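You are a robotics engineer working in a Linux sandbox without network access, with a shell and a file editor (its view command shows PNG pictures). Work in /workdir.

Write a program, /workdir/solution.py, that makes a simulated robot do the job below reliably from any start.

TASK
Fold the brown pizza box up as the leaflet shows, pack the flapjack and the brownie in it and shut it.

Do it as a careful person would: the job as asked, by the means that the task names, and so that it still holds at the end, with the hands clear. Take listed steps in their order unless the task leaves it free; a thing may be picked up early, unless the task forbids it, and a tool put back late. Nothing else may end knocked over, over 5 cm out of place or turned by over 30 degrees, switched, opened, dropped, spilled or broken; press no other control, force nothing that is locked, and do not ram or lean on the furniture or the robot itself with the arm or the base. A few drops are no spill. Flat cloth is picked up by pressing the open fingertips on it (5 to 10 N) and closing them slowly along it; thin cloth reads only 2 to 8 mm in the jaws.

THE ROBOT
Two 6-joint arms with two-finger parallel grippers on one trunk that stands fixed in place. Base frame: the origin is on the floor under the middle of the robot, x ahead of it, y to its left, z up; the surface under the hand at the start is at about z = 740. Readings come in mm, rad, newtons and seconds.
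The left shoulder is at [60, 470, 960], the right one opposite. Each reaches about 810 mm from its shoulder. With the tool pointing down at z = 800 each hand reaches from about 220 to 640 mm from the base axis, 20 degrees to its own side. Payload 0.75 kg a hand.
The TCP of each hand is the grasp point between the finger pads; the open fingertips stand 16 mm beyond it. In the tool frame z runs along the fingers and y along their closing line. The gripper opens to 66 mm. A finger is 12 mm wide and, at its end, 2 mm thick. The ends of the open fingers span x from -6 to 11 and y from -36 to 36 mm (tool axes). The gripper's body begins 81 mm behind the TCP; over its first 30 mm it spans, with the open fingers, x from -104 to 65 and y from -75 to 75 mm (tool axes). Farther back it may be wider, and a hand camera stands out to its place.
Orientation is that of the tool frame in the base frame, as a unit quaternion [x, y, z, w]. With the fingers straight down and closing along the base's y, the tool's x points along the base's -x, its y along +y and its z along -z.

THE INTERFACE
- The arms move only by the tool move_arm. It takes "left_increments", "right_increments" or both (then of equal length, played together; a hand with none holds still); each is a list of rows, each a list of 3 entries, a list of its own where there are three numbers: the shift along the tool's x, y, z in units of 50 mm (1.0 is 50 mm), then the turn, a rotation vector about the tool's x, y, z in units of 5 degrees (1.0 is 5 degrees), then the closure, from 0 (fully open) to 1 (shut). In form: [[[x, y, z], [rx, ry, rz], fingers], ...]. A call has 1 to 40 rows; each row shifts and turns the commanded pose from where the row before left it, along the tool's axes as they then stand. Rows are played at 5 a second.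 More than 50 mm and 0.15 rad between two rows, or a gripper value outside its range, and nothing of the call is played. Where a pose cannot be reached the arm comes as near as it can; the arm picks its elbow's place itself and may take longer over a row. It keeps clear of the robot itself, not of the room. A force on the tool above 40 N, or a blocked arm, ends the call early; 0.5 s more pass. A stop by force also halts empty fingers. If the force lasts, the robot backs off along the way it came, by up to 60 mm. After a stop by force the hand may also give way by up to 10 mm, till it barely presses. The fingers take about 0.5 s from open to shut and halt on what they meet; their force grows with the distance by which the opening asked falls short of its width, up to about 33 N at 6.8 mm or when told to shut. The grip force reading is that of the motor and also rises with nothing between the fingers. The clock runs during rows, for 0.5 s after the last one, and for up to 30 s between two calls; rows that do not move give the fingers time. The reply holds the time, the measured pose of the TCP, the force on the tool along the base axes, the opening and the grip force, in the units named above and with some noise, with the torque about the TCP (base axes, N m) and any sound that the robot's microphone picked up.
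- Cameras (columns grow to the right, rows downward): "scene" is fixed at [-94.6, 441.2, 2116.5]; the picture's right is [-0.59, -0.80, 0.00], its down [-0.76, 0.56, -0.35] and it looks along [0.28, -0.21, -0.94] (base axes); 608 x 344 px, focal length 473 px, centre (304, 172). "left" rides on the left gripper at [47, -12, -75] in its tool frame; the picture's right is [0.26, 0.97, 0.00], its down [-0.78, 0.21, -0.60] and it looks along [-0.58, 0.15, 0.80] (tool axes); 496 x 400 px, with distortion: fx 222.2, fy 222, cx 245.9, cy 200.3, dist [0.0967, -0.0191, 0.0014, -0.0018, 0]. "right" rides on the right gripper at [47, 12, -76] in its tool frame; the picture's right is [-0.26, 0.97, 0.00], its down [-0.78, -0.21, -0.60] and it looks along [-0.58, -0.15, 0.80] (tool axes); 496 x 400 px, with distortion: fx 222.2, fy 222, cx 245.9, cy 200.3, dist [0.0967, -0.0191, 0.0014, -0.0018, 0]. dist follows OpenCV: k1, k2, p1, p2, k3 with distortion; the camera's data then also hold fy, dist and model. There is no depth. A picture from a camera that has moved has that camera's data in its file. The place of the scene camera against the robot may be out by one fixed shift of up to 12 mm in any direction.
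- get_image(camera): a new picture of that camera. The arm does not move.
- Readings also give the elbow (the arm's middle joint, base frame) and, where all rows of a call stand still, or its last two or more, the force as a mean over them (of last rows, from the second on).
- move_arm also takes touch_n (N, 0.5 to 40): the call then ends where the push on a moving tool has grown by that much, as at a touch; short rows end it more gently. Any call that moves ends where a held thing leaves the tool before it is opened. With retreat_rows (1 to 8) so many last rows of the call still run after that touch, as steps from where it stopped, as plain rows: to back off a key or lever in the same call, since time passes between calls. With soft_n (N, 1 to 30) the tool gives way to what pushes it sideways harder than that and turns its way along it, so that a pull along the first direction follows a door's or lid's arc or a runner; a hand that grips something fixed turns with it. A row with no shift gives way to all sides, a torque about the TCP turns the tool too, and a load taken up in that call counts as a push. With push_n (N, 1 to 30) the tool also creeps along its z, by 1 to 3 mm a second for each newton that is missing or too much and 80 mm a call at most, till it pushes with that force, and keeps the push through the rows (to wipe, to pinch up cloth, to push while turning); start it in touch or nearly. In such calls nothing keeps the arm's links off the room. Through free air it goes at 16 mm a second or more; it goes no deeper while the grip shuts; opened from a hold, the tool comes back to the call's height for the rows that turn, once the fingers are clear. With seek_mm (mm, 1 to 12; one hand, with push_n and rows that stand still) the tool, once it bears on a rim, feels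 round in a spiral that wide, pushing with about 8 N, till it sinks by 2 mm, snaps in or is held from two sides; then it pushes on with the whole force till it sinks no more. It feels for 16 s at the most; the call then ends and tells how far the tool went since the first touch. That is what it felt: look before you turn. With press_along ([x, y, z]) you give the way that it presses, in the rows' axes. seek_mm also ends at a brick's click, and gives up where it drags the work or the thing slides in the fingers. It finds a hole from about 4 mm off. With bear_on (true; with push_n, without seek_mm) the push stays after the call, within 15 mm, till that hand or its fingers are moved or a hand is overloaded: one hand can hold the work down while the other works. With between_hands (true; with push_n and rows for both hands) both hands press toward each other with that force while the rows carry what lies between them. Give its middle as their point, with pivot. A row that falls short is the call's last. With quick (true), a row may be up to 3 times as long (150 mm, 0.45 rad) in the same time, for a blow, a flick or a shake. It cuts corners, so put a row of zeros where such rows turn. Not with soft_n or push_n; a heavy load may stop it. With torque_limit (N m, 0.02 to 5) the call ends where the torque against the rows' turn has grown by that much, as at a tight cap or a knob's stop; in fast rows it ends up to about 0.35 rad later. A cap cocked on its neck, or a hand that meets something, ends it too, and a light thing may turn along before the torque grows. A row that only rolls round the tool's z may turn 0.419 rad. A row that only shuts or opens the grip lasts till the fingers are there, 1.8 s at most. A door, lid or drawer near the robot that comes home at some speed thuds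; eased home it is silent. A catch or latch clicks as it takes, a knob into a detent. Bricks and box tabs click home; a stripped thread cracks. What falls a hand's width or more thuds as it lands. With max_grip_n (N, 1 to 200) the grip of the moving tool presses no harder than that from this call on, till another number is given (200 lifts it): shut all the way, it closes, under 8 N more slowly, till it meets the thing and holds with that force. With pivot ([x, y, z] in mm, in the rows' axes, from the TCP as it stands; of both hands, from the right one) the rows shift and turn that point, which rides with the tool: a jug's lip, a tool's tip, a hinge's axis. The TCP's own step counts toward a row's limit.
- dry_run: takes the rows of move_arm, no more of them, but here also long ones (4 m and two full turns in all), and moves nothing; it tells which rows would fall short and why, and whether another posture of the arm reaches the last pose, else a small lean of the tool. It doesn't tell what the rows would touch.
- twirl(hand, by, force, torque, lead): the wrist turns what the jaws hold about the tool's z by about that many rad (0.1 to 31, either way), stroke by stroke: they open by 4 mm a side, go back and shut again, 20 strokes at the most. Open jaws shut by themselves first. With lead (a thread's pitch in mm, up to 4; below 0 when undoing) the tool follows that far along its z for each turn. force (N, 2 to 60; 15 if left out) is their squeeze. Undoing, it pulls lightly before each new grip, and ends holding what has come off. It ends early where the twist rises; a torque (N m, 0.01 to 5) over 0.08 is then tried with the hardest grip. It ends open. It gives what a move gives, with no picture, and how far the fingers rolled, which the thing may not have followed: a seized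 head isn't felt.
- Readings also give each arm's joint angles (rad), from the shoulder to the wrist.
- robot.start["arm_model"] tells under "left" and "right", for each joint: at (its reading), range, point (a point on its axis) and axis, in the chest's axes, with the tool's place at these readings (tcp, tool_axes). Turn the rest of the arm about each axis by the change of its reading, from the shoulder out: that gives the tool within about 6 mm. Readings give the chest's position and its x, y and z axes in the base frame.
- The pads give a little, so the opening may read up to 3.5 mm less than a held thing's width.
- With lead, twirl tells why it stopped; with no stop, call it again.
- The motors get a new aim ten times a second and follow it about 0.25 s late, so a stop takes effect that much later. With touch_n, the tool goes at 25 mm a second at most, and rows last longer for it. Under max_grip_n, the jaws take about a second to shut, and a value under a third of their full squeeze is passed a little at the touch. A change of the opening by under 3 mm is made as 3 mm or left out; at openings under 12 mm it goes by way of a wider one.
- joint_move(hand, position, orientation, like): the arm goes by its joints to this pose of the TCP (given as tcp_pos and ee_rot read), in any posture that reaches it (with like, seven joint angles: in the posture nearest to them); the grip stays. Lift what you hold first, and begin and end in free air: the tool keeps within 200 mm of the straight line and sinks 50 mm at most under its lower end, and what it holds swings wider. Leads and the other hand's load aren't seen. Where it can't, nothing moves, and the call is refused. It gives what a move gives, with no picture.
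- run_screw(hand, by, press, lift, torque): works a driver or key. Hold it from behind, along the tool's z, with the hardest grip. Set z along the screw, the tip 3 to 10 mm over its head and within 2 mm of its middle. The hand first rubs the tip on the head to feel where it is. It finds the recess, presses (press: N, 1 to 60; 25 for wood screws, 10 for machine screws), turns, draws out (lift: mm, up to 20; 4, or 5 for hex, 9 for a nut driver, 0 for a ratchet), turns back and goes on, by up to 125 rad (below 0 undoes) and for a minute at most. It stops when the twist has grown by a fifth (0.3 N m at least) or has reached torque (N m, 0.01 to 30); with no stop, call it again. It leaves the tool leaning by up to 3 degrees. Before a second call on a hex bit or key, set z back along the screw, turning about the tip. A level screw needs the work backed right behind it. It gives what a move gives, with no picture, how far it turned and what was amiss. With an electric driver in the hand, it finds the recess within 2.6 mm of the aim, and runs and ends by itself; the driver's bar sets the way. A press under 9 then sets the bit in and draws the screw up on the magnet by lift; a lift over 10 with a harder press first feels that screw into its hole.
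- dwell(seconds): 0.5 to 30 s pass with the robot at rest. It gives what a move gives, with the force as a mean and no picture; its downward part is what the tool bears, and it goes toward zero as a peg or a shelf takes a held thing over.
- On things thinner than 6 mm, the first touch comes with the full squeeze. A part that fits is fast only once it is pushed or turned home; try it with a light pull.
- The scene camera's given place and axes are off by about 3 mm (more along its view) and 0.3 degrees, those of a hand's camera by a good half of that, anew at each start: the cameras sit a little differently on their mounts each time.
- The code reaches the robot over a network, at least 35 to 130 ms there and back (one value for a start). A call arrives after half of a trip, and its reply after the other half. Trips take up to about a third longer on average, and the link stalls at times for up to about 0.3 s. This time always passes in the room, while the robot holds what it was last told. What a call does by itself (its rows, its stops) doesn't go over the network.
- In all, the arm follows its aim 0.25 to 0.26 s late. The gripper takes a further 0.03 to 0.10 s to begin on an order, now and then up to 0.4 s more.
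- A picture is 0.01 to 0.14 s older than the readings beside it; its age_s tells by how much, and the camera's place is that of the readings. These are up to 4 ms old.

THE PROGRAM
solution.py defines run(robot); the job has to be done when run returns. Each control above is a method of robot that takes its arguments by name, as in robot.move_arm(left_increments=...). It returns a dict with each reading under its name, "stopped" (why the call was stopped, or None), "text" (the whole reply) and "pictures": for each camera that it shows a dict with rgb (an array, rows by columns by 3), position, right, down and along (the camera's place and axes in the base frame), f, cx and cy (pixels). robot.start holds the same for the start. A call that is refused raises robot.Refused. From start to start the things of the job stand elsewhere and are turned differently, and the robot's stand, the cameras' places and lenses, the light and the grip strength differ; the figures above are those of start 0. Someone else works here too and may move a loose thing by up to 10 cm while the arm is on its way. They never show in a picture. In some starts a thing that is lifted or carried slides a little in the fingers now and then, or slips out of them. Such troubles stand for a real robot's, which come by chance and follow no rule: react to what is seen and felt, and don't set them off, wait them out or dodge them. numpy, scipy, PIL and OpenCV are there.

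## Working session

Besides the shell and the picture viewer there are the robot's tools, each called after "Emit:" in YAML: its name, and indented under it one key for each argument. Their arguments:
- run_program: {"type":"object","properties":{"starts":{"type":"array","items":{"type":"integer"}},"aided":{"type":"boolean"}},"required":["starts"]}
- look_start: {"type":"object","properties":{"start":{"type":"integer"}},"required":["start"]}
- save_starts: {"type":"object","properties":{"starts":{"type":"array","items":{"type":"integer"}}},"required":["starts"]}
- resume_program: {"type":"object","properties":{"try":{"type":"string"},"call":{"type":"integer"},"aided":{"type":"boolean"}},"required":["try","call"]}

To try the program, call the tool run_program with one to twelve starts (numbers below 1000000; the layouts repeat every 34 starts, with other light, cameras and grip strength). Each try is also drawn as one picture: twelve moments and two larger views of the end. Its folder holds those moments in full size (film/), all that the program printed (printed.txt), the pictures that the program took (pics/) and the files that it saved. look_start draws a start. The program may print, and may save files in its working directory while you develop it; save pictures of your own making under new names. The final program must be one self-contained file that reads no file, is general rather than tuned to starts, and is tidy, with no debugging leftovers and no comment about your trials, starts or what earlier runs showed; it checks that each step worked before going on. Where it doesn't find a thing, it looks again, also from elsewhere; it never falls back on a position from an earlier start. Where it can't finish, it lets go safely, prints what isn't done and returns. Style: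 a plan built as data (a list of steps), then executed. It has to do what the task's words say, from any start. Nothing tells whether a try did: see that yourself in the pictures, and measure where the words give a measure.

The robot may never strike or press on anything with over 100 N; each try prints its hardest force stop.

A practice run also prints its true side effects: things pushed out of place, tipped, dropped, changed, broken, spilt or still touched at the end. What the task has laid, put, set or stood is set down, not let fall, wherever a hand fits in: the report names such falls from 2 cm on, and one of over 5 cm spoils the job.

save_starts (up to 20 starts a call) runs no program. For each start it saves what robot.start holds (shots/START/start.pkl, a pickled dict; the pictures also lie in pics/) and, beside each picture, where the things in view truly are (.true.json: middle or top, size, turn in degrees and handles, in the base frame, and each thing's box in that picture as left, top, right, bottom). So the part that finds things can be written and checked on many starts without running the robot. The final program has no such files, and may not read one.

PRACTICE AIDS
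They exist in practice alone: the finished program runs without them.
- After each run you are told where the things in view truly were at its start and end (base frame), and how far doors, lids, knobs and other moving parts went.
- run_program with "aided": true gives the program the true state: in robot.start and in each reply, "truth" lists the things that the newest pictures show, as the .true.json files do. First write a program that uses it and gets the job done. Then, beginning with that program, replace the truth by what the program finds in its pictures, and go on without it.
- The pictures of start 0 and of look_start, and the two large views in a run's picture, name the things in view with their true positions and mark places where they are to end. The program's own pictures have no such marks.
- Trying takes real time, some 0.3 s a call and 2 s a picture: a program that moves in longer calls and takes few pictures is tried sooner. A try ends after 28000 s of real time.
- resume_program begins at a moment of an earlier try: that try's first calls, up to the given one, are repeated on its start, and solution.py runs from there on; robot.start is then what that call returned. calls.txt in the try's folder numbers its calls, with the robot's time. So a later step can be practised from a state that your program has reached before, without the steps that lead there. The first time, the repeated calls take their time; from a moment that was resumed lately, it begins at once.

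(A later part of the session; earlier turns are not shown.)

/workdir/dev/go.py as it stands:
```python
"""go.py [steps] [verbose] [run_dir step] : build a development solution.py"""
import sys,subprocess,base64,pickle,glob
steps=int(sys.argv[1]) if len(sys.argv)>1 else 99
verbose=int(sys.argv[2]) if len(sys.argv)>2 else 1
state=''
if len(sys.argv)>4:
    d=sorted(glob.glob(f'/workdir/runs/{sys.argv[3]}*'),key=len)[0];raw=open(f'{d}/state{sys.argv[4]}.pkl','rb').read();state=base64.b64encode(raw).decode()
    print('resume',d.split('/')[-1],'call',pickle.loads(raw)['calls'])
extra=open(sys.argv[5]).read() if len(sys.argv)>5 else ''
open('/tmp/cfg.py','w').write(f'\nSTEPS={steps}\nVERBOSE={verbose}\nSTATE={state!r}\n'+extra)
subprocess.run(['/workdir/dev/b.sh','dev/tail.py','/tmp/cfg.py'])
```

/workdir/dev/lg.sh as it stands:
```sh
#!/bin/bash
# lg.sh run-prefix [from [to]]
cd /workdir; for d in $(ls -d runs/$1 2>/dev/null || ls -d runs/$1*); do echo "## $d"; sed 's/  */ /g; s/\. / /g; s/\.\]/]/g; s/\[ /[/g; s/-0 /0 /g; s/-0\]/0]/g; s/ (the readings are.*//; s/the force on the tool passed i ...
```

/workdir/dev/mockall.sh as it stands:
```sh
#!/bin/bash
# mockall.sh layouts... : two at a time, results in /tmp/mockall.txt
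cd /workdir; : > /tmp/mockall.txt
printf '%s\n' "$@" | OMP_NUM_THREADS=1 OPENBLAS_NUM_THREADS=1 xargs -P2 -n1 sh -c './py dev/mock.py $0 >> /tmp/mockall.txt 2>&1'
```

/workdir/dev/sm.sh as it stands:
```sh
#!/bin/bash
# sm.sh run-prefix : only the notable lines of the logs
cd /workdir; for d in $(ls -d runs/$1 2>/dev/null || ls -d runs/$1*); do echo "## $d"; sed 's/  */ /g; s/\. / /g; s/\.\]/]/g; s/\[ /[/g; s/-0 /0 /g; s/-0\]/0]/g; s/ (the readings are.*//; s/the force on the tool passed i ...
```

```bash
cd /workdir; dev/lg.sh $(ls runs | tail -1)
```

```text
## runs/076_start49
[284 818s] sync left [7 6 -7 0 -1 0]
[284 818s] == 7 roll the inner wall over and lock it
[284 818s] cast right spare 4 at [455 9 28]
[285 856s] sync left [10 2 -4 0 1 0]
[286 856s] l confirm err [3 -7 0] rb:93/90 rf:95/89 lf:92/88 FW=52 WT=54 IW=61 x=452
[287 860s] l hold lag[0 -3 3] F[-1 9 23] w0 x=454 y=12
[287 860s] held F[-6 7 23] load[0 0 -12] 
[290 863s] r confirm err [4 -6 0] rb:93/90 rf:95/89 lf:92/88 
[291 867s] r roll lag[-1 -1 0] F[-5 -5 2] w43 H[1 -3 3] [-2 9 19] rf=91 lf=91 FW=90
[292 869s] r clasp lag[2 -3 4] F[-4 -2 2] w29 rf=90 lf=89 FW=88 WT=72 IW=78
[293 872s] l let go lag[-2 -2 0] F[0 0 -1] w0 x=452
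[295 882s] r squeeze lag[2 0 3] F[-5 -4 8] w13 FW=90 IW=109 y=19
[296 887s] r rock lag[1 5 3] F[0 -1 7] w11 WT=77 IW=103 y=17
[297 891s] > heard: click, click
[297 891s] r rock lag[0 4 3] F[-4 -2 7] w10 WT=80 IW=100
[298 894s] r leave lag[-1 0 0] F[0 0 -1] w66 y=14
[302 906s] inspect err [4 -6 -1] rb:93/89 WT:67/79 | 
[303 906s] end 
```

```bash
cd /workdir; python3 dev/go.py 99 1; cp solution.py /tmp/mocksrc.py; SRC=/tmp/mocksrc.py timeout 570 dev/mockall.sh 28 29 30 33 13 1 9 15; grep -v "^[a-z]" /tmp/mockall.txt | cut -c1-200
```

```text
29 done cpu 104 robot 1019s calls 366 slide 5 park 1 nudge 0 TROUBLE 0
28 done cpu 152 robot 1086s calls 391 slide 5 park 3 nudge 0 TROUBLE 0
30 done cpu 104 robot 1034s calls 383 slide 7 park 1 nudge 0 TROUBLE 0
13 done cpu 103 robot 1122s calls 404 slide 7 park 2 nudge 2 TROUBLE 0
33 done cpu 177 robot 1049s calls 374 slide 7 park 0 nudge 0 TROUBLE 0
1 done cpu 98 robot 1096s calls 400 slide 7 park 2 nudge 1 TROUBLE 0
9 done cpu 106 robot 1072s calls 405 slide 7 park 3 nudge 0 TROUBLE 0
15 done cpu 86 robot 1175s calls 411 slide 8 park 2 nudge 1 TROUBLE 0
```

Emit:
run_program:
  starts: [50,51,52,53,54,55,56,57,58,59,60,61]
  aided: true

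```text
start 50: the program ran to its end; ended at 1672 s after 576 calls; force stops 0; side effects: none; picture: runs/077_start50/film.png
truly, at the start (base frame, mm): brown pizza box middle [420.0, 144.0, 741.0], turned -3.0 degrees; flapjack middle [329.0, -164.0, 748.0], turned -96.0 degrees; brown pizza box inside top [420.0, 145.0, 743.0], turned -3.0 degrees; brownie middle [504.0, -155.0, 748.0], turned -126.0 degrees; brown pizza box inner wall middle [410.0, -40.0, 741.0], turned to -0.0 degrees (shut 90.0, open 0.0); brown pizza box left side middle [305.0, 150.0, 741.0], turned to 0.0 degrees (shut 90.0, open 0.0); brown pizza box left back ear middle [311.0, 267.0, 741.0], turned to 0.0 degrees (shut 90.0, open 0.0); brown pizza box back wall middle [426.0, 264.0, 741.0], turned to -0.0 degrees (shut 90.0, open 0.0); brown pizza box wall top middle [412.0, -8.0, 741.0], turned to -0.0 degrees (shut 90.0, open 0.0); brown pizza box left front ear middle [299.0, 32.0, 741.0], turned to -0.0 degrees (shut 90.0, open 0.0); brown pizza box front wall middle [413.0, 23.0, 741.0], turned to -0.0 degrees (shut 90.0, open 0.0); brown pizza box right side middle [535.0, 137.0, 741.0], turned to -0.0 degrees (shut 90.0, open 0.0); brown pizza box right back ear middle [541.0, 255.0, 741.0], turned to 0.0 degrees (shut 90.0, open 0.0); brown pizza box lid middle [432.0, 378.0, 741.0], turned to 0.0 degrees (shut 90.0, open 0.0); brown pizza box left lid wing middle [328.0, 387.0, 741.0], turned to 0.0 degrees (shut 90.0, open 0.0); brown pizza box right front ear middle [528.0, 20.0, 741.0], turned to -0.0 degrees (shut 90.0, open 0.0)
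truly, at the end (base frame, mm): brown pizza box middle [444.0, 2.0, 741.0], turned -16.0 degrees; flapjack middle [458.0, 45.0, 751.0], turned -105.0 degrees; brown pizza box inside top [445.0, 4.0, 743.0], turned -16.0 degrees; brownie middle [444.0, -19.0, 751.0], turned -106.0 degrees; brown pizza box lid flap middle [477.0, 114.0, 962.0], turned to 79.3 degrees (shut 90.0, open 0.0); brown pizza box left lid wing middle [399.0, 133.0, 875.0], turned to 95.1 degrees (shut 90.0, open 0.0); brown pizza box lid middle [482.0, 132.0, 870.0], turned to 39.2 degrees (shut 90.0, open 0.0)
truly, parts that move: brown pizza box inner wall turns from 90 (shut) to 0 (open) degrees: -0 at the start, -0 to 100.2 on the way, 98.7 at the end; brown pizza box left side turns from 90 (shut) to 0 (open) degrees: 0 at the start, 0 to 152.4 on the way, 91.3 at the end; brown pizza box left back ear turns from 90 (shut) to 0 (open) degrees: 0 at the start, -49.8 to 150.4 on the way, 88.9 at the end; brown pizza box back wall turns from 90 (shut) to 0 (open) degrees: -0 at the start, -0.9 to 90.4 on the way, 47.4 at the end; brown pizza box wall top turns from 90 (shut) to 0 (open) degrees: -0 at the start, -0.1 to 98.2 on the way, 80.5 at the end; brown pizza box left front ear turns from 90 (shut) to 0 (open) degrees: -0 at the start, -49.9 to 151.2 on the way, 89.6 at the end; brown pizza box front wall turns from 90 (shut) to 0 (open) degrees: -0 at the start, -1.2 to 90.5 on the way, 89.6 at the end; brown pizza box right side turns from 90 (shut) to 0 (open) degrees: -0 at the start, -0 to 160.3 on the way, 90.1 at the end
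fold up the right wall: stopped in row 3 (right hand): the held thing left the tool; the commanded pose is now the measured one
shut the lid: the right hand cannot reach
shut the lid: a thing is not where it was
shut the lid: a thing is not where it was

start 51: the program ran to its end; ended at 1422 s after 513 calls; force stops 0; side effects: none; picture: runs/077_start51/film.png
truly, at the start (base frame, mm): brown pizza box middle [424.0, 237.0, 741.0], turned -2.0 degrees; flapjack middle [250.0, -48.0, 748.0], turned -3.0 degrees; brown pizza box inside top [424.0, 238.0, 743.0], turned -2.0 degrees; brownie middle [527.0, -109.0, 748.0], turned 0.0 degrees; brown pizza box left side middle [309.0, 240.0, 741.0], turned to 0.0 degrees (shut 90.0, open 0.0); brown pizza box left front ear middle [305.0, 123.0, 741.0], turned to -0.0 degrees (shut 90.0, open 0.0); brown pizza box left back ear middle [313.0, 358.0, 741.0], turned to 0.0 degrees (shut 90.0, open 0.0); brown pizza box front wall middle [420.0, 116.0, 741.0], turned to -0.0 degrees (shut 90.0, open 0.0); brown pizza box back wall middle [428.0, 357.0, 741.0], turned to -0.0 degrees (shut 90.0, open 0.0); brown pizza box wall top middle [419.0, 84.0, 741.0], turned to -0.0 degrees (shut 90.0, open 0.0); brown pizza box right side middle [539.0, 233.0, 741.0], turned to -0.0 degrees (shut 90.0, open 0.0); brown pizza box inner wall middle [418.0, 53.0, 741.0], turned to -0.0 degrees (shut 90.0, open 0.0); brown pizza box right front ear middle [535.0, 115.0, 741.0], turned to -0.0 degrees (shut 90.0, open 0.0); brown pizza box right back ear middle [543.0, 350.0, 741.0], turned to 0.0 degrees (shut 90.0, open 0.0); brown pizza box left lid wing middle [328.0, 479.0, 741.0], turned to 0.0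 degrees (shut 90.0, open 0.0); brown pizza box lid middle [432.0, 472.0, 741.0], turned to 0.0 degrees (shut 90.0, open 0.0)
truly, at the end (base frame, mm): 
truly, parts that move: brown pizza box left side turns from 90 (shut) to 0 (open) degrees: 0 at the start, 0 to 152.8 on the way, 89.5 at the end; brown pizza box left front ear turns from 90 (shut) to 0 (open) degrees: -0 at the start, -51.3 to 153.4 on the way, 89.6 at the end; brown pizza box left back ear turns from 90 (shut) to 0 (open) degrees: 0 at the start, -51.3 to 146.6 on the way, 89.5 at the end; brown pizza box front wall turns from 90 (shut) to 0 (open) degrees: -0 at the start, -0.8 to 90.5 on the way, 89.6 at the end; brown pizza box back wall turns from 90 (shut) to 0 (open) degrees: -0 at the start, -0.7 to 90.4 on the way, 89 at the end; brown pizza box wall top turns from 90 (shut) to 0 (open) degrees: -0 at the start, -0.2 to 98.5 on the way, 81 at the end; brown pizza box right side turns from 90 (shut) to 0 (open) degrees: -0 at the start, -0 to 159.1 on the way, 91.3 at the end; brown pizza box inner wall turns from 90 (shut) to 0 (open) degrees: -0 at the start, -0 to 99.6 on the way, 98.2 at the end

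start 52: the program ran to its end; ended at 1363 s after 511 calls; force stops 0; side effects: none; picture: runs/077_start52/film.png
truly, at the start (base frame, mm): brown pizza box middle [378.0, 222.0, 741.0], turned 19.0 degrees; flapjack middle [313.0, -178.0, 748.0], turned 60.0 degrees; brown pizza box inside top [377.0, 223.0, 743.0], turned 19.0 degrees; brownie middle [447.0, -33.0, 748.0], turned 126.0 degrees; brown pizza box right back ear middle [448.0, 370.0, 741.0], turned to 0.0 degrees (shut 90.0, open 0.0); leaflet middle [670.0, 307.0, 873.0], turned -90.0 degrees; brown pizza box right side middle [487.0, 259.0, 741.0], turned to -0.0 degrees (shut 90.0, open 0.0); brown pizza box inner wall middle [437.0, 48.0, 741.0], turned to -0.0 degrees (shut 90.0, open 0.0); brown pizza box left front ear middle [307.0, 73.0, 741.0], turned to -0.0 degrees (shut 90.0, open 0.0); brown pizza box back wall middle [339.0, 336.0, 741.0], turned to -0.0 degrees (shut 90.0, open 0.0); brown pizza box right lid wing middle [399.0, 482.0, 741.0], turned to 0.0 degrees (shut 90.0, open 0.0); brown pizza box wall top middle [427.0, 78.0, 741.0], turned to -0.0 degrees (shut 90.0, open 0.0); brown pizza box front wall middle [417.0, 108.0, 741.0], turned to -0.0 degrees (shut 90.0, open 0.0); brown pizza box lid middle [301.0, 444.0, 741.0], turned to 0.0 degrees (shut 90.0, open 0.0); brown pizza box right front ear middle [525.0, 148.0, 741.0], turned to -0.0 degrees (shut 90.0, open 0.0); brown pizza box left back ear middle [231.0, 296.0, 741.0], turned to 0.0 degrees (shut 90.0, open 0.0)
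truly, at the end (base frame, mm): 
truly, parts that move: brown pizza box right back ear turns from 90 (shut) to 0 (open) degrees: 0 at the start, -71.9 to 151.3 on the way, 89.5 at the end; brown pizza box right side turns from 90 (shut) to 0 (open) degrees: -0 at the start, -0 to 159.1 on the way, 91.3 at the end; brown pizza box inner wall turns from 90 (shut) to 0 (open) degrees: -0 at the start, -0 to 99.9 on the way, 96.9 at the end; brown pizza box left front ear turns from 90 (shut) to 0 (open) degrees: -0 at the start, -50.8 to 151.7 on the way, 89.6 at the end; brown pizza box back wall turns from 90 (shut) to 0 (open) degrees: -0 at the start, -1 to 90.4 on the way, 87.9 at the end; brown pizza box right lid wing turns from 90 (shut) to 0 (open) degrees: 0 at the start, 0 to 162.7 on the way, 95.7 at the end; brown pizza box wall top turns from 90 (shut) to 0 (open) degrees: -0 at the start, -0.1 to 98.3 on the way, 82.3 at the end; brown pizza box front wall turns from 90 (shut) to 0 (open) degrees: -0 at the start, -1.2 to 90.6 on the way, 89.6 at the end
pack the brownie: a thing is not where it was
pack the brownie: stopped in row 5 (left hand): the held thing left the tool; the commanded pose is now the measured one

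start 53: the program ran to its end; ended at 1240 s after 442 calls; force stops 0; side effects: none; picture: runs/077_start53/film.png
truly, at the start (base frame, mm): brown pizza box middle [298.0, 163.0, 741.0], turned 27.0 degrees; flapjack middle [318.0, -128.0, 748.0], turned 136.0 degrees; brown pizza box inside top [297.0, 164.0, 743.0], turned 27.0 degrees; brownie middle [525.0, -103.0, 748.0], turned -87.0 degrees; brown pizza box inner wall middle [383.0, 0.0, 741.0], turned to -0.0 degrees (shut 90.0, open 0.0); brown pizza box wall top middle [368.0, 27.0, 741.0], turned to -0.0 degrees (shut 90.0, open 0.0); brown pizza box left front ear middle [250.0, 5.0, 741.0], turned to -0.0 degrees (shut 90.0, open 0.0); brown pizza box front wall middle [353.0, 56.0, 741.0], turned to -0.0 degrees (shut 90.0, open 0.0); brown pizza box right side middle [400.0, 216.0, 741.0], turned to -0.0 degrees (shut 90.0, open 0.0); brown pizza box right back ear middle [346.0, 320.0, 741.0], turned to 0.0 degrees (shut 90.0, open 0.0); brown pizza box back wall middle [243.0, 269.0, 741.0], turned to -0.0 degrees (shut 90.0, open 0.0); brown pizza box right front ear middle [454.0, 111.0, 741.0], turned to -0.0 degrees (shut 90.0, open 0.0); brown pizza box left side middle [196.0, 109.0, 741.0], turned to 0.0 degrees (shut 90.0, open 0.0); leaflet middle [665.0, 211.0, 873.0], turned -90.0 degrees; brown pizza box right lid wing middle [281.0, 423.0, 741.0], turned to 0.0 degrees (shut 90.0, open 0.0); brown pizza box lid middle [190.0, 371.0, 741.0], turned to -0.0 degrees (shut 90.0, open 0.0)
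truly, at the end (base frame, mm): 
truly, parts that move: brown pizza box inner wall turns from 90 (shut) to 0 (open) degrees: -0 at the start, -0 to 100.6 on the way, 98.9 at the end; brown pizza box wall top turns from 90 (shut) to 0 (open) degrees: -0 at the start, -0.2 to 98.4 on the way, 80.2 at the end; brown pizza box left front ear turns from 90 (shut) to 0 (open) degrees: -0 at the start, -56.1 to 150.7 on the way, 89.6 at the end; brown pizza box front wall turns from 90 (shut) to 0 (open) degrees: -0 at the start, -0.5 to 90.4 on the way, 89.6 at the end; brown pizza box right side turns from 90 (shut) to 0 (open) degrees: -0 at the start, -0 to 159.2 on the way, 90.5 at the end; brown pizza box right back ear turns from 90 (shut) to 0 (open) degrees: 0 at the start, -72.5 to 150.4 on the way, 89.5 at the end; brown pizza box back wall turns from 90 (shut) to 0 (open) degrees: -0 at the start, -0.9 to 90.4 on the way, 87.9 at the end; brown pizza box right front ear turns from 90 (shut) to 0 (open) degrees: -0 at the start, -72.5 to 150.3 on the way, 89.6 at the end
solution.py:684: RuntimeWarning: invalid value encountered in divide
  return (colours[..., 0] - colours[..., 2]) / colours.sum(-1)
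pack the flapjack: a thing is not where it was

start 54: the program ran to its end; ended at 1211 s after 429 calls; force stops 0; side effects: none; picture: runs/077_start54/film.png
truly, at the start (base frame, mm): brown pizza box middle [366.0, 70.0, 741.0], turned 1.0 degrees; flapjack middle [230.0, -237.0, 748.0], turned 90.0 degrees; brown pizza box inside top [366.0, 72.0, 743.0], turned 1.0 degrees; brownie middle [457.0, -251.0, 748.0], turned 156.0 degrees; brown pizza box inner wall middle [370.0, -113.0, 741.0], turned to -0.0 degrees (shut 90.0, open 0.0); brown pizza box left side middle [251.0, 68.0, 741.0], turned to 0.0 degrees (shut 90.0, open 0.0); brown pizza box front wall middle [369.0, -50.0, 741.0], turned to -0.0 degrees (shut 90.0, open 0.0); brown pizza box wall top middle [369.0, -82.0, 741.0], turned to -0.0 degrees (shut 90.0, open 0.0); brown pizza box back wall middle [363.0, 191.0, 741.0], turned to -0.0 degrees (shut 90.0, open 0.0); brown pizza box right side middle [481.0, 73.0, 741.0], turned to -0.0 degrees (shut 90.0, open 0.0); brown pizza box left front ear middle [254.0, -50.0, 741.0], turned to -0.0 degrees (shut 90.0, open 0.0); brown pizza box left back ear middle [248.0, 185.0, 741.0], turned to 0.0 degrees (shut 90.0, open 0.0); brown pizza box right front ear middle [484.0, -45.0, 741.0], turned to -0.0 degrees (shut 90.0, open 0.0); brown pizza box right back ear middle [478.0, 191.0, 741.0], turned to 0.0 degrees (shut 90.0, open 0.0); brown pizza box lid middle [360.0, 306.0, 741.0], turned to 0.0 degrees (shut 90.0, open 0.0); leaflet middle [672.0, 67.0, 873.0], turned -89.0 degrees
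truly, at the end (base frame, mm): 
truly, parts that move: brown pizza box inner wall turns from 90 (shut) to 0 (open) degrees: -0 at the start, -0 to 99.3 on the way, 97.3 at the end; brown pizza box left side turns from 90 (shut) to 0 (open) degrees: 0 at the start, 0 to 155.4 on the way, 90.4 at the end; brown pizza box front wall turns from 90 (shut) to 0 (open) degrees: -0 at the start, -0.2 to 90.5 on the way, 89.6 at the end; brown pizza box wall top turns from 90 (shut) to 0 (open) degrees: -0 at the start, -0.2 to 98.2 on the way, 81.9 at the end; brown pizza box back wall turns from 90 (shut) to 0 (open) degrees: -0 at the start, -1.2 to 90.4 on the way, 87.9 at the end; brown pizza box right side turns from 90 (shut) to 0 (open) degrees: -0 at the start, -0 to 159.3 on the way, 90.5 at the end; brown pizza box left front ear turns from 90 (shut) to 0 (open) degrees: -0 at the start, -59.9 to 151.3 on the way, 89.6 at the end; brown pizza box left back ear turns from 90 (shut) to 0 (open) degrees: 0 at the start, -59.9 to 147.2 on the way, 89.5 at the end

start 55: the program ran to its end; ended at 1417 s after 507 calls; force stops 0; side effects: none; picture: runs/077_start55/film.png
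truly, at the start (base frame, mm): brown pizza box middle [331.0, 264.0, 741.0], turned 29.0 degrees; flapjack middle [534.0, -30.0, 748.0], turned -161.0 degrees; brown pizza box inside top [330.0, 266.0, 743.0], turned 29.0 degrees; brownie middle [665.0, 211.0, 748.0], turned 167.0 degrees; brown pizza box back wall middle [273.0, 369.0, 741.0], turned to -0.0 degrees (shut 90.0, open 0.0); brown pizza box right back ear middle [375.0, 423.0, 741.0], turned to 0.0 degrees (shut 90.0, open 0.0); brown pizza box right side middle [432.0, 320.0, 741.0], turned to -0.0 degrees (shut 90.0, open 0.0); brown pizza box left back ear middle [174.0, 311.0, 741.0], turned to 0.0 degrees (shut 90.0, open 0.0); leaflet middle [507.0, 527.0, 873.0], turned -44.0 degrees; brown pizza box lid middle [217.0, 470.0, 741.0], turned to 0.0 degrees (shut 90.0, open 0.0); brown pizza box left side middle [230.0, 208.0, 741.0], turned to 0.0 degrees (shut 90.0, open 0.0); brown pizza box right lid wing middle [307.0, 524.0, 741.0], turned to 0.0 degrees (shut 90.0, open 0.0); brown pizza box left lid wing middle [124.0, 423.0, 741.0], turned to 0.0 degrees (shut 90.0, open 0.0); brown pizza box front wall middle [389.0, 159.0, 741.0], turned to -0.0 degrees (shut 90.0, open 0.0); brown pizza box right front ear middle [489.0, 217.0, 741.0], turned to -0.0 degrees (shut 90.0, open 0.0); brown pizza box wall top middle [405.0, 131.0, 741.0], turned to -0.0 degrees (shut 90.0, open 0.0)
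truly, at the end (base frame, mm): leaflet middle [507.0, 527.0, 873.0], turned -44.0 degrees
truly, parts that move: brown pizza box back wall turns from 90 (shut) to 0 (open) degrees: -0 at the start, -1.9 to 90.4 on the way, 87.9 at the end; brown pizza box right back ear turns from 90 (shut) to 0 (open) degrees: 0 at the start, -75.2 to 149.7 on the way, 89.5 at the end; brown pizza box right side turns from 90 (shut) to 0 (open) degrees: -0 at the start, -0 to 160.1 on the way, 90 at the end; brown pizza box left back ear turns from 90 (shut) to 0 (open) degrees: 0 at the start, -56.6 to 150.7 on the way, 89.5 at the end; brown pizza box lid turns from 90 (shut) to 0 (open) degrees: 0 at the start, -1 to 94.3 on the way, 94.3 at the end; brown pizza box left side turns from 90 (shut) to 0 (open) degrees: 0 at the start, 0 to 154.3 on the way, 90.2 at the end; brown pizza box right lid wing turns from 90 (shut) to 0 (open) degrees: 0 at the start, 0 to 160.4 on the way, 88.2 at the end; brown pizza box left lid wing turns from 90 (shut) to 0 (open) degrees: 0 at the start, 0 to 157.4 on the way, 93 at the end
pack the flapjack: stopped in row 5 (left hand): the held thing left the tool; the commanded pose is now the measured one

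start 56: the program ran to its end; ended at 1307 s after 494 calls; force stops 0; side effects: none; picture: runs/077_start56/film.png
truly, at the start (base frame, mm): brown pizza box middle [312.0, 10.0, 741.0], turned 31.0 degrees; flapjack middle [221.0, -338.0, 748.0], turned 59.0 degrees; brown pizza box inside top [311.0, 11.0, 743.0], turned 31.0 degrees; brownie middle [404.0, -273.0, 748.0], turned 59.0 degrees; brown pizza box left side middle [213.0, -50.0, 741.0], turned to 0.0 degrees (shut 90.0, open 0.0); brown pizza box front wall middle [374.0, -93.0, 741.0], turned to -0.0 degrees (shut 90.0, open 0.0); brown pizza box back wall middle [249.0, 113.0, 741.0], turned to -0.0 degrees (shut 90.0, open 0.0); brown pizza box right side middle [410.0, 70.0, 741.0], turned to -0.0 degrees (shut 90.0, open 0.0); brown pizza box left front ear middle [274.0, -150.0, 741.0], turned to -0.0 degrees (shut 90.0, open 0.0); brown pizza box wall top middle [391.0, -120.0, 741.0], turned to -0.0 degrees (shut 90.0, open 0.0); brown pizza box right front ear middle [471.0, -31.0, 741.0], turned to -0.0 degrees (shut 90.0, open 0.0); brown pizza box right back ear middle [349.0, 170.0, 741.0], turned to 0.0 degrees (shut 90.0, open 0.0); brown pizza box inner wall middle [407.0, -147.0, 741.0], turned to -0.0 degrees (shut 90.0, open 0.0); brown pizza box lid middle [190.0, 211.0, 741.0], turned to -0.0 degrees (shut 90.0, open 0.0); brown pizza box right lid wing middle [277.0, 268.0, 741.0], turned to 0.0 degrees (shut 90.0, open 0.0); leaflet middle [670.0, 80.0, 873.0], turned -89.0 degrees
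truly, at the end (base frame, mm): 
truly, parts that move: brown pizza box left side turns from 90 (shut) to 0 (open) degrees: 0 at the start, 0 to 153 on the way, 90.8 at the end; brown pizza box front wall turns from 90 (shut) to 0 (open) degrees: -0 at the start, -2.3 to 90.6 on the way, 89.6 at the end; brown pizza box back wall turns from 90 (shut) to 0 (open) degrees: -0 at the start, -0.8 to 90.4 on the way, 87.9 at the end; brown pizza box right side turns from 90 (shut) to 0 (open) degrees: -0 at the start, -0 to 159 on the way, 90.9 at the end; brown pizza box left front ear turns from 90 (shut) to 0 (open) degrees: -0 at the start, -52.3 to 151.6 on the way, 89.6 at the end; brown pizza box wall top turns from 90 (shut) to 0 (open) degrees: -0 at the start, -0.2 to 98.1 on the way, 82.4 at the end; brown pizza box right front ear turns from 90 (shut) to 0 (open) degrees: -0 at the start, -71.9 to 151.3 on the way, 89.6 at the end; brown pizza box right back ear turns from 90 (shut) to 0 (open) degrees: 0 at the start, -71.9 to 149.8 on the way, 89.5 at the end
fold up the right wall: stopped in row 5 (right hand): the held thing left the tool; the commanded pose is now the measured one
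pack the flapjack: a thing is not where it was

start 57: the program ran to its end; ended at 1349 s after 472 calls; force stops 0; side effects: none; picture: runs/077_start57/film.png
truly, at the start (base frame, mm): brown pizza box middle [363.0, 223.0, 741.0], turned 73.0 degrees; flapjack middle [430.0, -41.0, 748.0], turned 67.0 degrees; brown pizza box inside top [361.0, 223.0, 743.0], turned 73.0 degrees; brownie middle [568.0, -34.0, 748.0], turned 169.0 degrees; brown pizza box right side middle [396.0, 333.0, 741.0], turned to -0.0 degrees (shut 90.0, open 0.0); leaflet middle [474.0, 523.0, 873.0], turned -46.0 degrees; brown pizza box right back ear middle [284.0, 367.0, 741.0], turned to 0.0 degrees (shut 90.0, open 0.0); brown pizza box right front ear middle [509.0, 299.0, 741.0], turned to -0.0 degrees (shut 90.0, open 0.0); brown pizza box back wall middle [248.0, 258.0, 741.0], turned to -0.0 degrees (shut 90.0, open 0.0); brown pizza box front wall middle [478.0, 188.0, 741.0], turned to -0.0 degrees (shut 90.0, open 0.0); brown pizza box wall top middle [508.0, 178.0, 741.0], turned to -0.0 degrees (shut 90.0, open 0.0); brown pizza box right lid wing middle [165.0, 392.0, 741.0], turned to 0.0 degrees (shut 90.0, open 0.0); brown pizza box left side middle [329.0, 113.0, 741.0], turned to 0.0 degrees (shut 90.0, open 0.0); brown pizza box inner wall middle [539.0, 169.0, 741.0], turned to -0.0 degrees (shut 90.0, open 0.0); brown pizza box lid middle [138.0, 291.0, 741.0], turned to 0.0 degrees (shut 90.0, open 0.0); brown pizza box left back ear middle [217.0, 147.0, 741.0], turned to 0.0 degrees (shut 90.0, open 0.0)
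truly, at the end (base frame, mm): leaflet middle [474.0, 523.0, 873.0], turned -46.0 degrees
truly, parts that move: brown pizza box right side turns from 90 (shut) to 0 (open) degrees: -0 at the start, -0 to 158.6 on the way, 89.8 at the end; brown pizza box right back ear turns from 90 (shut) to 0 (open) degrees: 0 at the start, -70.4 to 151.3 on the way, 89.5 at the end; brown pizza box right front ear turns from 90 (shut) to 0 (open) degrees: -0 at the start, -70.4 to 149.6 on the way, 89.6 at the end; brown pizza box back wall turns from 90 (shut) to 0 (open) degrees: -0 at the start, -1.2 to 90.4 on the way, 87.9 at the end; brown pizza box front wall turns from 90 (shut) to 0 (open) degrees: -0 at the start, -0.1 to 90.5 on the way, 89.6 at the end; brown pizza box wall top turns from 90 (shut) to 0 (open) degrees: -0 at the start, -0.2 to 98.3 on the way, 81.5 at the end; brown pizza box right lid wing turns from 90 (shut) to 0 (open) degrees: 0 at the start, 0 to 156.1 on the way, 90.4 at the end; brown pizza box left side turns from 90 (shut) to 0 (open) degrees: 0 at the start, 0 to 153 on the way, 91.1 at the end

start 58: the program ran to its end; ended at 1250 s after 432 calls; force stops 0; side effects: none; picture: runs/077_start58/film.png
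truly, at the start (base frame, mm): brown pizza box middle [468.0, 274.0, 741.0], turned 10.0 degrees; flapjack middle [387.0, -24.0, 748.0], turned 71.0 degrees; brown pizza box inside top [468.0, 276.0, 743.0], turned 10.0 degrees; brownie middle [613.0, -176.0, 748.0], turned 118.0 degrees; brown pizza box left side middle [355.0, 254.0, 741.0], turned to 0.0 degrees (shut 90.0, open 0.0); brown pizza box left front ear middle [376.0, 138.0, 741.0], turned to -0.0 degrees (shut 90.0, open 0.0); brown pizza box left back ear middle [334.0, 369.0, 741.0], turned to 0.0 degrees (shut 90.0, open 0.0); brown pizza box front wall middle [490.0, 156.0, 741.0], turned to -0.0 degrees (shut 90.0, open 0.0); brown pizza box wall top middle [496.0, 124.0, 741.0], turned to -0.0 degrees (shut 90.0, open 0.0); brown pizza box back wall middle [447.0, 392.0, 741.0], turned to -0.0 degrees (shut 90.0, open 0.0); brown pizza box inner wall middle [501.0, 93.0, 741.0], turned to -0.0 degrees (shut 90.0, open 0.0); brown pizza box right side middle [582.0, 295.0, 741.0], turned to -0.0 degrees (shut 90.0, open 0.0); brown pizza box right front ear middle [603.0, 179.0, 741.0], turned to -0.0 degrees (shut 90.0, open 0.0); brown pizza box left lid wing middle [323.0, 490.0, 741.0], turned to 0.0 degrees (shut 90.0, open 0.0); brown pizza box right back ear middle [561.0, 410.0, 741.0], turned to 0.0 degrees (shut 90.0, open 0.0); brown pizza box lid middle [426.0, 506.0, 741.0], turned to 0.0 degrees (shut 90.0, open 0.0)
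truly, at the end (base frame, mm): 
truly, parts that move: brown pizza box left side turns from 90 (shut) to 0 (open) degrees: 0 at the start, 0 to 154.5 on the way, 89.8 at the end; brown pizza box left front ear turns from 90 (shut) to 0 (open) degrees: -0 at the start, -57.4 to 152.4 on the way, 89.6 at the end; brown pizza box left back ear turns from 90 (shut) to 0 (open) degrees: 0 at the start, -57.3 to 149.7 on the way, 89.5 at the end; brown pizza box front wall turns from 90 (shut) to 0 (open) degrees: -0 at the start, -1.9 to 90.5 on the way, 89.6 at the end; brown pizza box wall top turns from 90 (shut) to 0 (open) degrees: -0 at the start, -0.2 to 98.2 on the way, 80.9 at the end; brown pizza box back wall turns from 90 (shut) to 0 (open) degrees: -0 at the start, -1 to 90.4 on the way, 87.9 at the end; brown pizza box inner wall turns from 90 (shut) to 0 (open) degrees: -0 at the start, -0 to 100.4 on the way, 98.3 at the end; brown pizza box right side turns from 90 (shut) to 0 (open) degrees: -0 at the start, -0 to 159.6 on the way, 91.3 at the end

start 59: the program ran to its end; ended at 1467 s after 517 calls; force stops 0; side effects: none; picture: runs/077_start59/film.png
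truly, at the start (base frame, mm): brown pizza box middle [335.0, 250.0, 741.0], turned 66.0 degrees; flapjack middle [546.0, -65.0, 748.0], turned 53.0 degrees; brown pizza box inside top [333.0, 251.0, 743.0], turned 66.0 degrees; brownie middle [598.0, 102.0, 748.0], turned -139.0 degrees; brown pizza box right side middle [382.0, 355.0, 741.0], turned to -0.0 degrees (shut 90.0, open 0.0); brown pizza box right back ear middle [274.0, 403.0, 741.0], turned to 0.0 degrees (shut 90.0, open 0.0); brown pizza box right front ear middle [489.0, 307.0, 741.0], turned to -0.0 degrees (shut 90.0, open 0.0); brown pizza box back wall middle [225.0, 299.0, 741.0], turned to -0.0 degrees (shut 90.0, open 0.0); brown pizza box front wall middle [445.0, 201.0, 741.0], turned to -0.0 degrees (shut 90.0, open 0.0); leaflet middle [482.0, 567.0, 873.0], turned -46.0 degrees; brown pizza box wall top middle [474.0, 188.0, 741.0], turned to -0.0 degrees (shut 90.0, open 0.0); brown pizza box left side middle [288.0, 145.0, 741.0], turned to 0.0 degrees (shut 90.0, open 0.0); brown pizza box inner wall middle [502.0, 175.0, 741.0], turned to -0.0 degrees (shut 90.0, open 0.0); brown pizza box right lid wing middle [159.0, 443.0, 741.0], turned to 0.0 degrees (shut 90.0, open 0.0); brown pizza box left back ear middle [181.0, 193.0, 741.0], turned to 0.0 degrees (shut 90.0, open 0.0); brown pizza box left front ear middle [395.0, 97.0, 741.0], turned to -0.0 degrees (shut 90.0, open 0.0)
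truly, at the end (base frame, mm): leaflet middle [482.0, 567.0, 873.0], turned -46.0 degrees
truly, parts that move: brown pizza box right side turns from 90 (shut) to 0 (open) degrees: -0 at the start, -0 to 157.9 on the way, 90.5 at the end; brown pizza box right back ear turns from 90 (shut) to 0 (open) degrees: 0 at the start, -68 to 149.1 on the way, 89.5 at the end; brown pizza box right front ear turns from 90 (shut) to 0 (open) degrees: -0 at the start, -68.1 to 150.5 on the way, 89.6 at the end; brown pizza box back wall turns from 90 (shut) to 0 (open) degrees: -0 at the start, -1.1 to 90.4 on the way, 87.9 at the end; brown pizza box front wall turns from 90 (shut) to 0 (open) degrees: -0 at the start, -2.3 to 90.5 on the way, 89.6 at the end; brown pizza box wall top turns from 90 (shut) to 0 (open) degrees: -0 at the start, -0.2 to 98.1 on the way, 81.5 at the end; brown pizza box left side turns from 90 (shut) to 0 (open) degrees: 0 at the start, 0 to 155.1 on the way, 89.7 at the end; brown pizza box inner wall turns from 90 (shut) to 0 (open) degrees: -0 at the start, -0 to 110.3 on the way, 97.7 at the end
pack the brownie: stopped in row 5 (left hand): the held thing left the tool; the commanded pose is now the measured one

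start 60: the program ran to its end; ended at 1228 s after 452 calls; force stops 0; side effects: none; picture: runs/077_start60/film.png
truly, at the start (base frame, mm): brown pizza box middle [444.0, 67.0, 741.0], turned 8.0 degrees; flapjack middle [314.0, -159.0, 748.0], turned 150.0 degrees; brown pizza box inside top [444.0, 69.0, 743.0], turned 8.0 degrees; brownie middle [439.0, -249.0, 748.0], turned -54.0 degrees; brown pizza box left back ear middle [313.0, 166.0, 741.0], turned to 0.0 degrees (shut 90.0, open 0.0); brown pizza box left side middle [330.0, 50.0, 741.0], turned to 0.0 degrees (shut 90.0, open 0.0); brown pizza box back wall middle [427.0, 186.0, 741.0], turned to -0.0 degrees (shut 90.0, open 0.0); brown pizza box left lid wing middle [306.0, 288.0, 741.0], turned to 0.0 degrees (shut 90.0, open 0.0); brown pizza box lid middle [410.0, 300.0, 741.0], turned to 0.0 degrees (shut 90.0, open 0.0); brown pizza box left front ear middle [348.0, -66.0, 741.0], turned to -0.0 degrees (shut 90.0, open 0.0); brown pizza box right back ear middle [541.0, 200.0, 741.0], turned to 0.0 degrees (shut 90.0, open 0.0); brown pizza box front wall middle [462.0, -52.0, 741.0], turned to -0.0 degrees (shut 90.0, open 0.0); brown pizza box right side middle [558.0, 84.0, 741.0], turned to -0.0 degrees (shut 90.0, open 0.0); brown pizza box inner wall middle [471.0, -115.0, 741.0], turned to -0.0 degrees (shut 90.0, open 0.0); brown pizza box wall top middle [467.0, -84.0, 741.0], turned to -0.0 degrees (shut 90.0, open 0.0); brown pizza box right lid wing middle [513.0, 318.0, 741.0], turned to 0.0 degrees (shut 90.0, open 0.0)
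truly, at the end (base frame, mm): 
truly, parts that move: brown pizza box left back ear turns from 90 (shut) to 0 (open) degrees: 0 at the start, -48.7 to 151.7 on the way, 89.5 at the end; brown pizza box left side turns from 90 (shut) to 0 (open) degrees: 0 at the start, 0 to 152.1 on the way, 89.7 at the end; brown pizza box back wall turns from 90 (shut) to 0 (open) degrees: -0 at the start, -1.7 to 90.4 on the way, 87.9 at the end; brown pizza box left lid wing turns from 90 (shut) to 0 (open) degrees: 0 at the start, 0 to 159.2 on the way, 93.8 at the end; brown pizza box lid turns from 90 (shut) to 0 (open) degrees: 0 at the start, -1.3 to 94.2 on the way, 94.2 at the end; brown pizza box left front ear turns from 90 (shut) to 0 (open) degrees: -0 at the start, -48.7 to 151 on the way, 89.6 at the end; brown pizza box right back ear turns from 90 (shut) to 0 (open) degrees: 0 at the start, -72.4 to 150.1 on the way, 89.5 at the end; brown pizza box front wall turns from 90 (shut) to 0 (open) degrees: -0 at the start, -2.5 to 90.5 on the way, 89.6 at the end
fold up the right wall: stopped in row 5 (right hand): the held thing left the tool; the commanded pose is now the measured one

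start 61: the program ran to its end; ended at 1530 s after 559 calls; force stops 0; side effects: none; picture: runs/077_start61/film.png
truly, at the start (base frame, mm): brown pizza box middle [327.0, 270.0, 741.0], turned 62.0 degrees; flapjack middle [471.0, 1.0, 748.0], turned 101.0 degrees; brown pizza box inside top [325.0, 271.0, 743.0], turned 62.0 degrees; brownie middle [567.0, 161.0, 748.0], turned -42.0 degrees; leaflet middle [451.0, 588.0, 873.0], turned -46.0 degrees; brown pizza box right back ear middle [276.0, 426.0, 741.0], turned to 0.0 degrees (shut 90.0, open 0.0); brown pizza box right side middle [380.0, 372.0, 741.0], turned to -0.0 degrees (shut 90.0, open 0.0); brown pizza box right lid wing middle [163.0, 473.0, 741.0], turned to 0.0 degrees (shut 90.0, open 0.0); brown pizza box back wall middle [220.0, 325.0, 741.0], turned to -0.0 degrees (shut 90.0, open 0.0); brown pizza box right front ear middle [484.0, 317.0, 741.0], turned to -0.0 degrees (shut 90.0, open 0.0); brown pizza box lid middle [118.0, 378.0, 741.0], turned to 0.0 degrees (shut 90.0, open 0.0); brown pizza box front wall middle [433.0, 214.0, 741.0], turned to -0.0 degrees (shut 90.0, open 0.0); brown pizza box wall top middle [462.0, 199.0, 741.0], turned to -0.0 degrees (shut 90.0, open 0.0); brown pizza box left back ear middle [169.0, 222.0, 741.0], turned to 0.0 degrees (shut 90.0, open 0.0); brown pizza box left side middle [273.0, 168.0, 741.0], turned to 0.0 degrees (shut 90.0, open 0.0); brown pizza box inner wall middle [489.0, 185.0, 741.0], turned to -0.0 degrees (shut 90.0, open 0.0)
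truly, at the end (base frame, mm): brown pizza box middle [405.0, 95.0, 741.0], turned 14.0 degrees; flapjack middle [395.0, 129.0, 751.0], turned 104.0 degrees; brown pizza box inside top [405.0, 97.0, 743.0], turned 14.0 degrees; brownie middle [197.0, 930.0, 748.0], turned -66.0 degrees; brown pizza box lid flap middle [334.0, 381.0, 870.0], turned to 67.2 degrees (shut 90.0, open 0.0); brown pizza box right lid wing middle [431.0, 321.0, 829.0], turned to 95.8 degrees (shut 90.0, open 0.0); brown pizza box left lid wing middle [275.0, 282.0, 829.0], turned to 92.3 degrees (shut 90.0, open 0.0); brown pizza box lid middle [352.0, 308.0, 807.0], turned to -0.9 degrees (shut 90.0, open 0.0); leaflet middle [451.0, 588.0, 873.0], turned -46.0 degrees
truly, parts that move: brown pizza box right back ear turns from 90 (shut) to 0 (open) degrees: 0 at the start, -62.5 to 151.2 on the way, 89 at the end; brown pizza box right side turns from 90 (shut) to 0 (open) degrees: -0 at the start, -0 to 156.1 on the way, 91.1 at the end; brown pizza box right lid wing turns from 90 (shut) to 0 (open) degrees: 0 at the start, 0 to 163.3 on the way, 95.8 at the end; brown pizza box back wall turns from 90 (shut) to 0 (open) degrees: -0 at the start, -1 to 73.8 on the way, 27.7 at the end; brown pizza box right front ear turns from 90 (shut) to 0 (open) degrees: -0 at the start, -62.5 to 149.7 on the way, 89.6 at the end; brown pizza box lid turns from 90 (shut) to 0 (open) degrees: 0 at the start, -0.9 to 5.1 on the way, -0.9 at the end; brown pizza box front wall turns from 90 (shut) to 0 (open) degrees: -0 at the start, -2.3 to 90.5 on the way, 89.6 at the end; brown pizza box wall top turns from 90 (shut) to 0 (open) degrees: -0 at the start, -0.2 to 98.1 on the way, 80.1 at the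 end
fold up the right wall: a thing is not where it was
pack the brownie: stopped in row 5 (left hand): the held thing left the tool; the commanded pose is now the measured one
pack the brownie: the brownie was not found
pack the brownie: the brownie was not found
pack the brownie: the brownie was not found
```

```bash
cd /workdir; dev/sm.sh 077 14 | cut -c1-140
```

```text
## runs/077_start50
[34 111s] == 0 fold up the right wall
[58 191s] STOPPED stopped in row 3 (right hand): the held thing left the tool; the commanded pose is now the measured one
[58 191s] TROUBLE in lay_bar: stopped in row 3 (right hand): the held thing left the tool; the commanded pose is now the measured one x=398 
[70 216s] seek_box
[285 844s] == 7 roll the inner wall over and lock it
[292 869s] STOPPED stopped in row 4 (right hand): the held thing left the tool; the commanded pose is now the measured one
[409 1211s] == 12 pack the flapjack
[431 1267s] seek_box
[508 1464s] == 14 shut the lid
[521 1509s] TROUBLE in play: the right hand cannot reach 
[559 1623s] TROUBLE in confirm: a thing is not where it was 
[568 1650s] TROUBLE in confirm: a thing is not where it was 
 raise Trouble(f'could not {step.title}')
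<run_path>.Trouble: could not shut the lid
## runs/077_start51
[445 1239s] == 13 pack the flapjack
[449 1260s] nudge to [262 -58 -23] fx=267 fy=-52 fyaw=-8
[482 1340s] == 14 shut the lid
[512 1422s] ALL DONE
[512 1422s] inspect err [-6 -1 0] LS:92/90 WT:65/81 BW:92/89 LID:87/93 | 
slides 16 parks 1
## runs/077_start52
[288 774s] == 7 roll the inner wall over and lock it
[296 800s] STOPPED stopped in row 4 (right hand): the held thing left the tool; the commanded pose is now the measured one
[418 1132s] == 13 pack the brownie
[420 1139s] TROUBLE in confirm: a thing is not where it was bx=262 by=762 byaw=119
[442 1184s] STOPPED stopped in row 5 (left hand): the held thing left the tool; the commanded pose is now the measured one
[442 1184s] TROUBLE in lay_bar: stopped in row 5 (left hand): the held thing left the tool; the commanded pose is now the measured one bx=28
[478 1274s] == 14 shut the lid
[510 1362s] ALL DONE
[510 1362s] inspect err [-4 5 0] LS:94/90 rf:87/90 FW:92/90 WT:64/82 IW:100/97 BW:91/88 LID:89/94 rw:99/96 lw:93/96 | 
slides 6 parks 4
## runs/077_start53
[358 1024s] == 12 pack the flapjack
[360 1030s] TROUBLE in confirm: a thing is not where it was fx=296 fy=-340
[412 1158s] == 14 shut the lid
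[441 1239s] ALL DONE
[441 1239s] inspect err [-1 0 0] FW:92/90 WT:65/80 LID:89/94 | 
slides 5 parks 2
## runs/077_start54
[32 80s] == 0 fold up the right wall
[36 129s] nudge to [232 -273 -39] fx=239 fy=-291 fyaw=117
[238 680s] == 7 roll the inner wall over and lock it
[245 701s] STOPPED stopped in row 4 (right hand): the held thing left the tool; the commanded pose is now the measured one
[373 1063s] == 13 pack the flapjack
[377 1074s] nudge to [250 -319 -63] fx=247 fy=-315 fyaw=111
[400 1128s] == 14 shut the lid
[428 1211s] ALL DONE
[428 1211s] inspect err [-3 0 0] RS:93/90 LS:94/90 WT:64/82 IW:100/97 BW:91/88 LID:88/94 | 
slides 5 parks 1
## runs/077_start55
[409 1160s] == 12 pack the flapjack
[416 1179s] STOPPED stopped in row 5 (left hand): the held thing left the tool; the commanded pose is now the measured one
[416 1179s] TROUBLE in take_bar: stopped in row 5 (left hand): the held thing left the tool; the commanded pose is now the measured one fyaw
[451 1264s] == 13 pack the brownie
[455 1277s] nudge to [632 218 40] bx=621 byaw=-167
[478 1331s] == 14 shut the lid
[506 1417s] ALL DONE
[506 1417s] inspect err [-1 4 1] LS:93/90 FW:92/90 WT:59/81 LID:89/94 | 
slides 12 parks 1
## runs/077_start56
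[34 96s] == 0 fold up the right wall
[42 140s] STOPPED stopped in row 5 (right hand): the held thing left the tool; the commanded pose is now the measured one
[42 140s] TROUBLE in take_bar: stopped in row 5 (right hand): the held thing left the tool; the commanded pose is now the measured one 
[271 743s] == 7 roll the inner wall over and lock it
[280 769s] STOPPED stopped in row 4 (right hand): the held thing left the tool; the commanded pose is now the measured one
[414 1120s] == 13 pack the flapjack
[416 1124s] TROUBLE in confirm: a thing is not where it was 
[434 1163s] nudge to [251 -294 58] fx=235 fy=-297 fyaw=75
[442 1178s] nudge to [251 -246 75] fx=241 fy=-251 fyaw=87
[465 1224s] == 14 shut the lid
[493 1307s] ALL DONE
[493 1307s] inspect err [1 -1 0] RS:93/91 WT:62/82 IW:100/97 BW:91/88 LID:88/94 | 
slides 7 parks 1
## runs/077_start57
[274 801s] == 7 roll the inner wall over and lock it
[282 826s] STOPPED stopped in row 4 (right hand): the held thing left the tool; the commanded pose is now the measured one
[443 1270s] == 14 shut the lid
[471 1349s] ALL DONE
[471 1349s] inspect err [4 -4 -1] RS:93/90 FW:95/90 WT:65/82 BW:91/88 LID:88/94 lw:95/92 | 
slides 8 parks 3
## runs/077_start58
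[403 1165s] == 14 shut the lid
[431 1250s] ALL DONE
[431 1250s] inspect err [2 -1 0] RS:94/91 FW:94/90 WT:65/81 BW:91/88 LID:89/94 | 
slides 6 parks 1
## runs/077_start59
[33 107s] == 0 fold up the right wall
[37 151s] nudge to [544 -93 89] fx=531 fy=-100 fyaw=75
[294 863s] == 7 roll the inner wall over and lock it
[302 883s] STOPPED stopped in row 4 (right hand): the held thing left the tool; the commanded pose is now the measured one
[443 1267s] == 13 pack the brownie
[450 1286s] STOPPED stopped in row 5 (left hand): the held thing left the tool; the commanded pose is now the measured one
[450 1286s] TROUBLE in take_bar: stopped in row 5 (left hand): the held thing left the tool; the commanded pose is now the measured one bx=2
[487 1381s] == 14 shut the lid
[516 1466s] ALL DONE
[516 1466s] inspect err [2 -4 0] LS:93/90 FW:93/90 WT:63/82 IW:101/98 LID:90/94 | 
slides 8 parks 3
## runs/077_start60
[33 87s] == 0 fold up the right wall
[72 186s] STOPPED stopped in row 5 (right hand): the held thing left the tool; the commanded pose is now the measured one
[72 186s] TROUBLE in lay_bar: stopped in row 5 (right hand): the held thing left the tool; the commanded pose is now the measured one bx=304
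[255 678s] == 7 roll the inner wall over and lock it
[274 724s] STOPPED stopped in row 1 (right hand): the held thing left the tool; the commanded pose is now the measured one
[423 1147s] == 14 shut the lid
[451 1228s] ALL DONE
[451 1228s] inspect err [-2 10 1] LS:94/90 FW:94/90 WT:61/80 LID:89/94 | 
slides 6 parks 2
## runs/077_start61
[32 89s] == 0 fold up the right wall
[37 128s] TROUBLE in confirm: a thing is not where it was fx=524 fy=-71
[302 830s] == 7 roll the inner wall over and lock it
[310 854s] STOPPED stopped in row 4 (right hand): the held thing left the tool; the commanded pose is now the measured one
[453 1264s] == 13 pack the brownie
[461 1288s] STOPPED stopped in row 5 (left hand): the held thing left the tool; the commanded pose is now the measured one
[461 1288s] TROUBLE in take_bar: stopped in row 5 (left hand): the held thing left the tool; the commanded pose is now the measured one by=9
[493 1372s] TROUBLE in seek_bar: the brownie was not found 
[521 1441s] TROUBLE in seek_bar: the brownie was not found 
[549 1510s] TROUBLE in seek_bar: the brownie was not found 
 raise Trouble(f'could not {step.title}')
<run_path>.Trouble: could not pack the brownie
[552 1517s] inspect err [-5 -3 0] rb:93/89 WT:63/80 | 
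slides 9 parks 3
```

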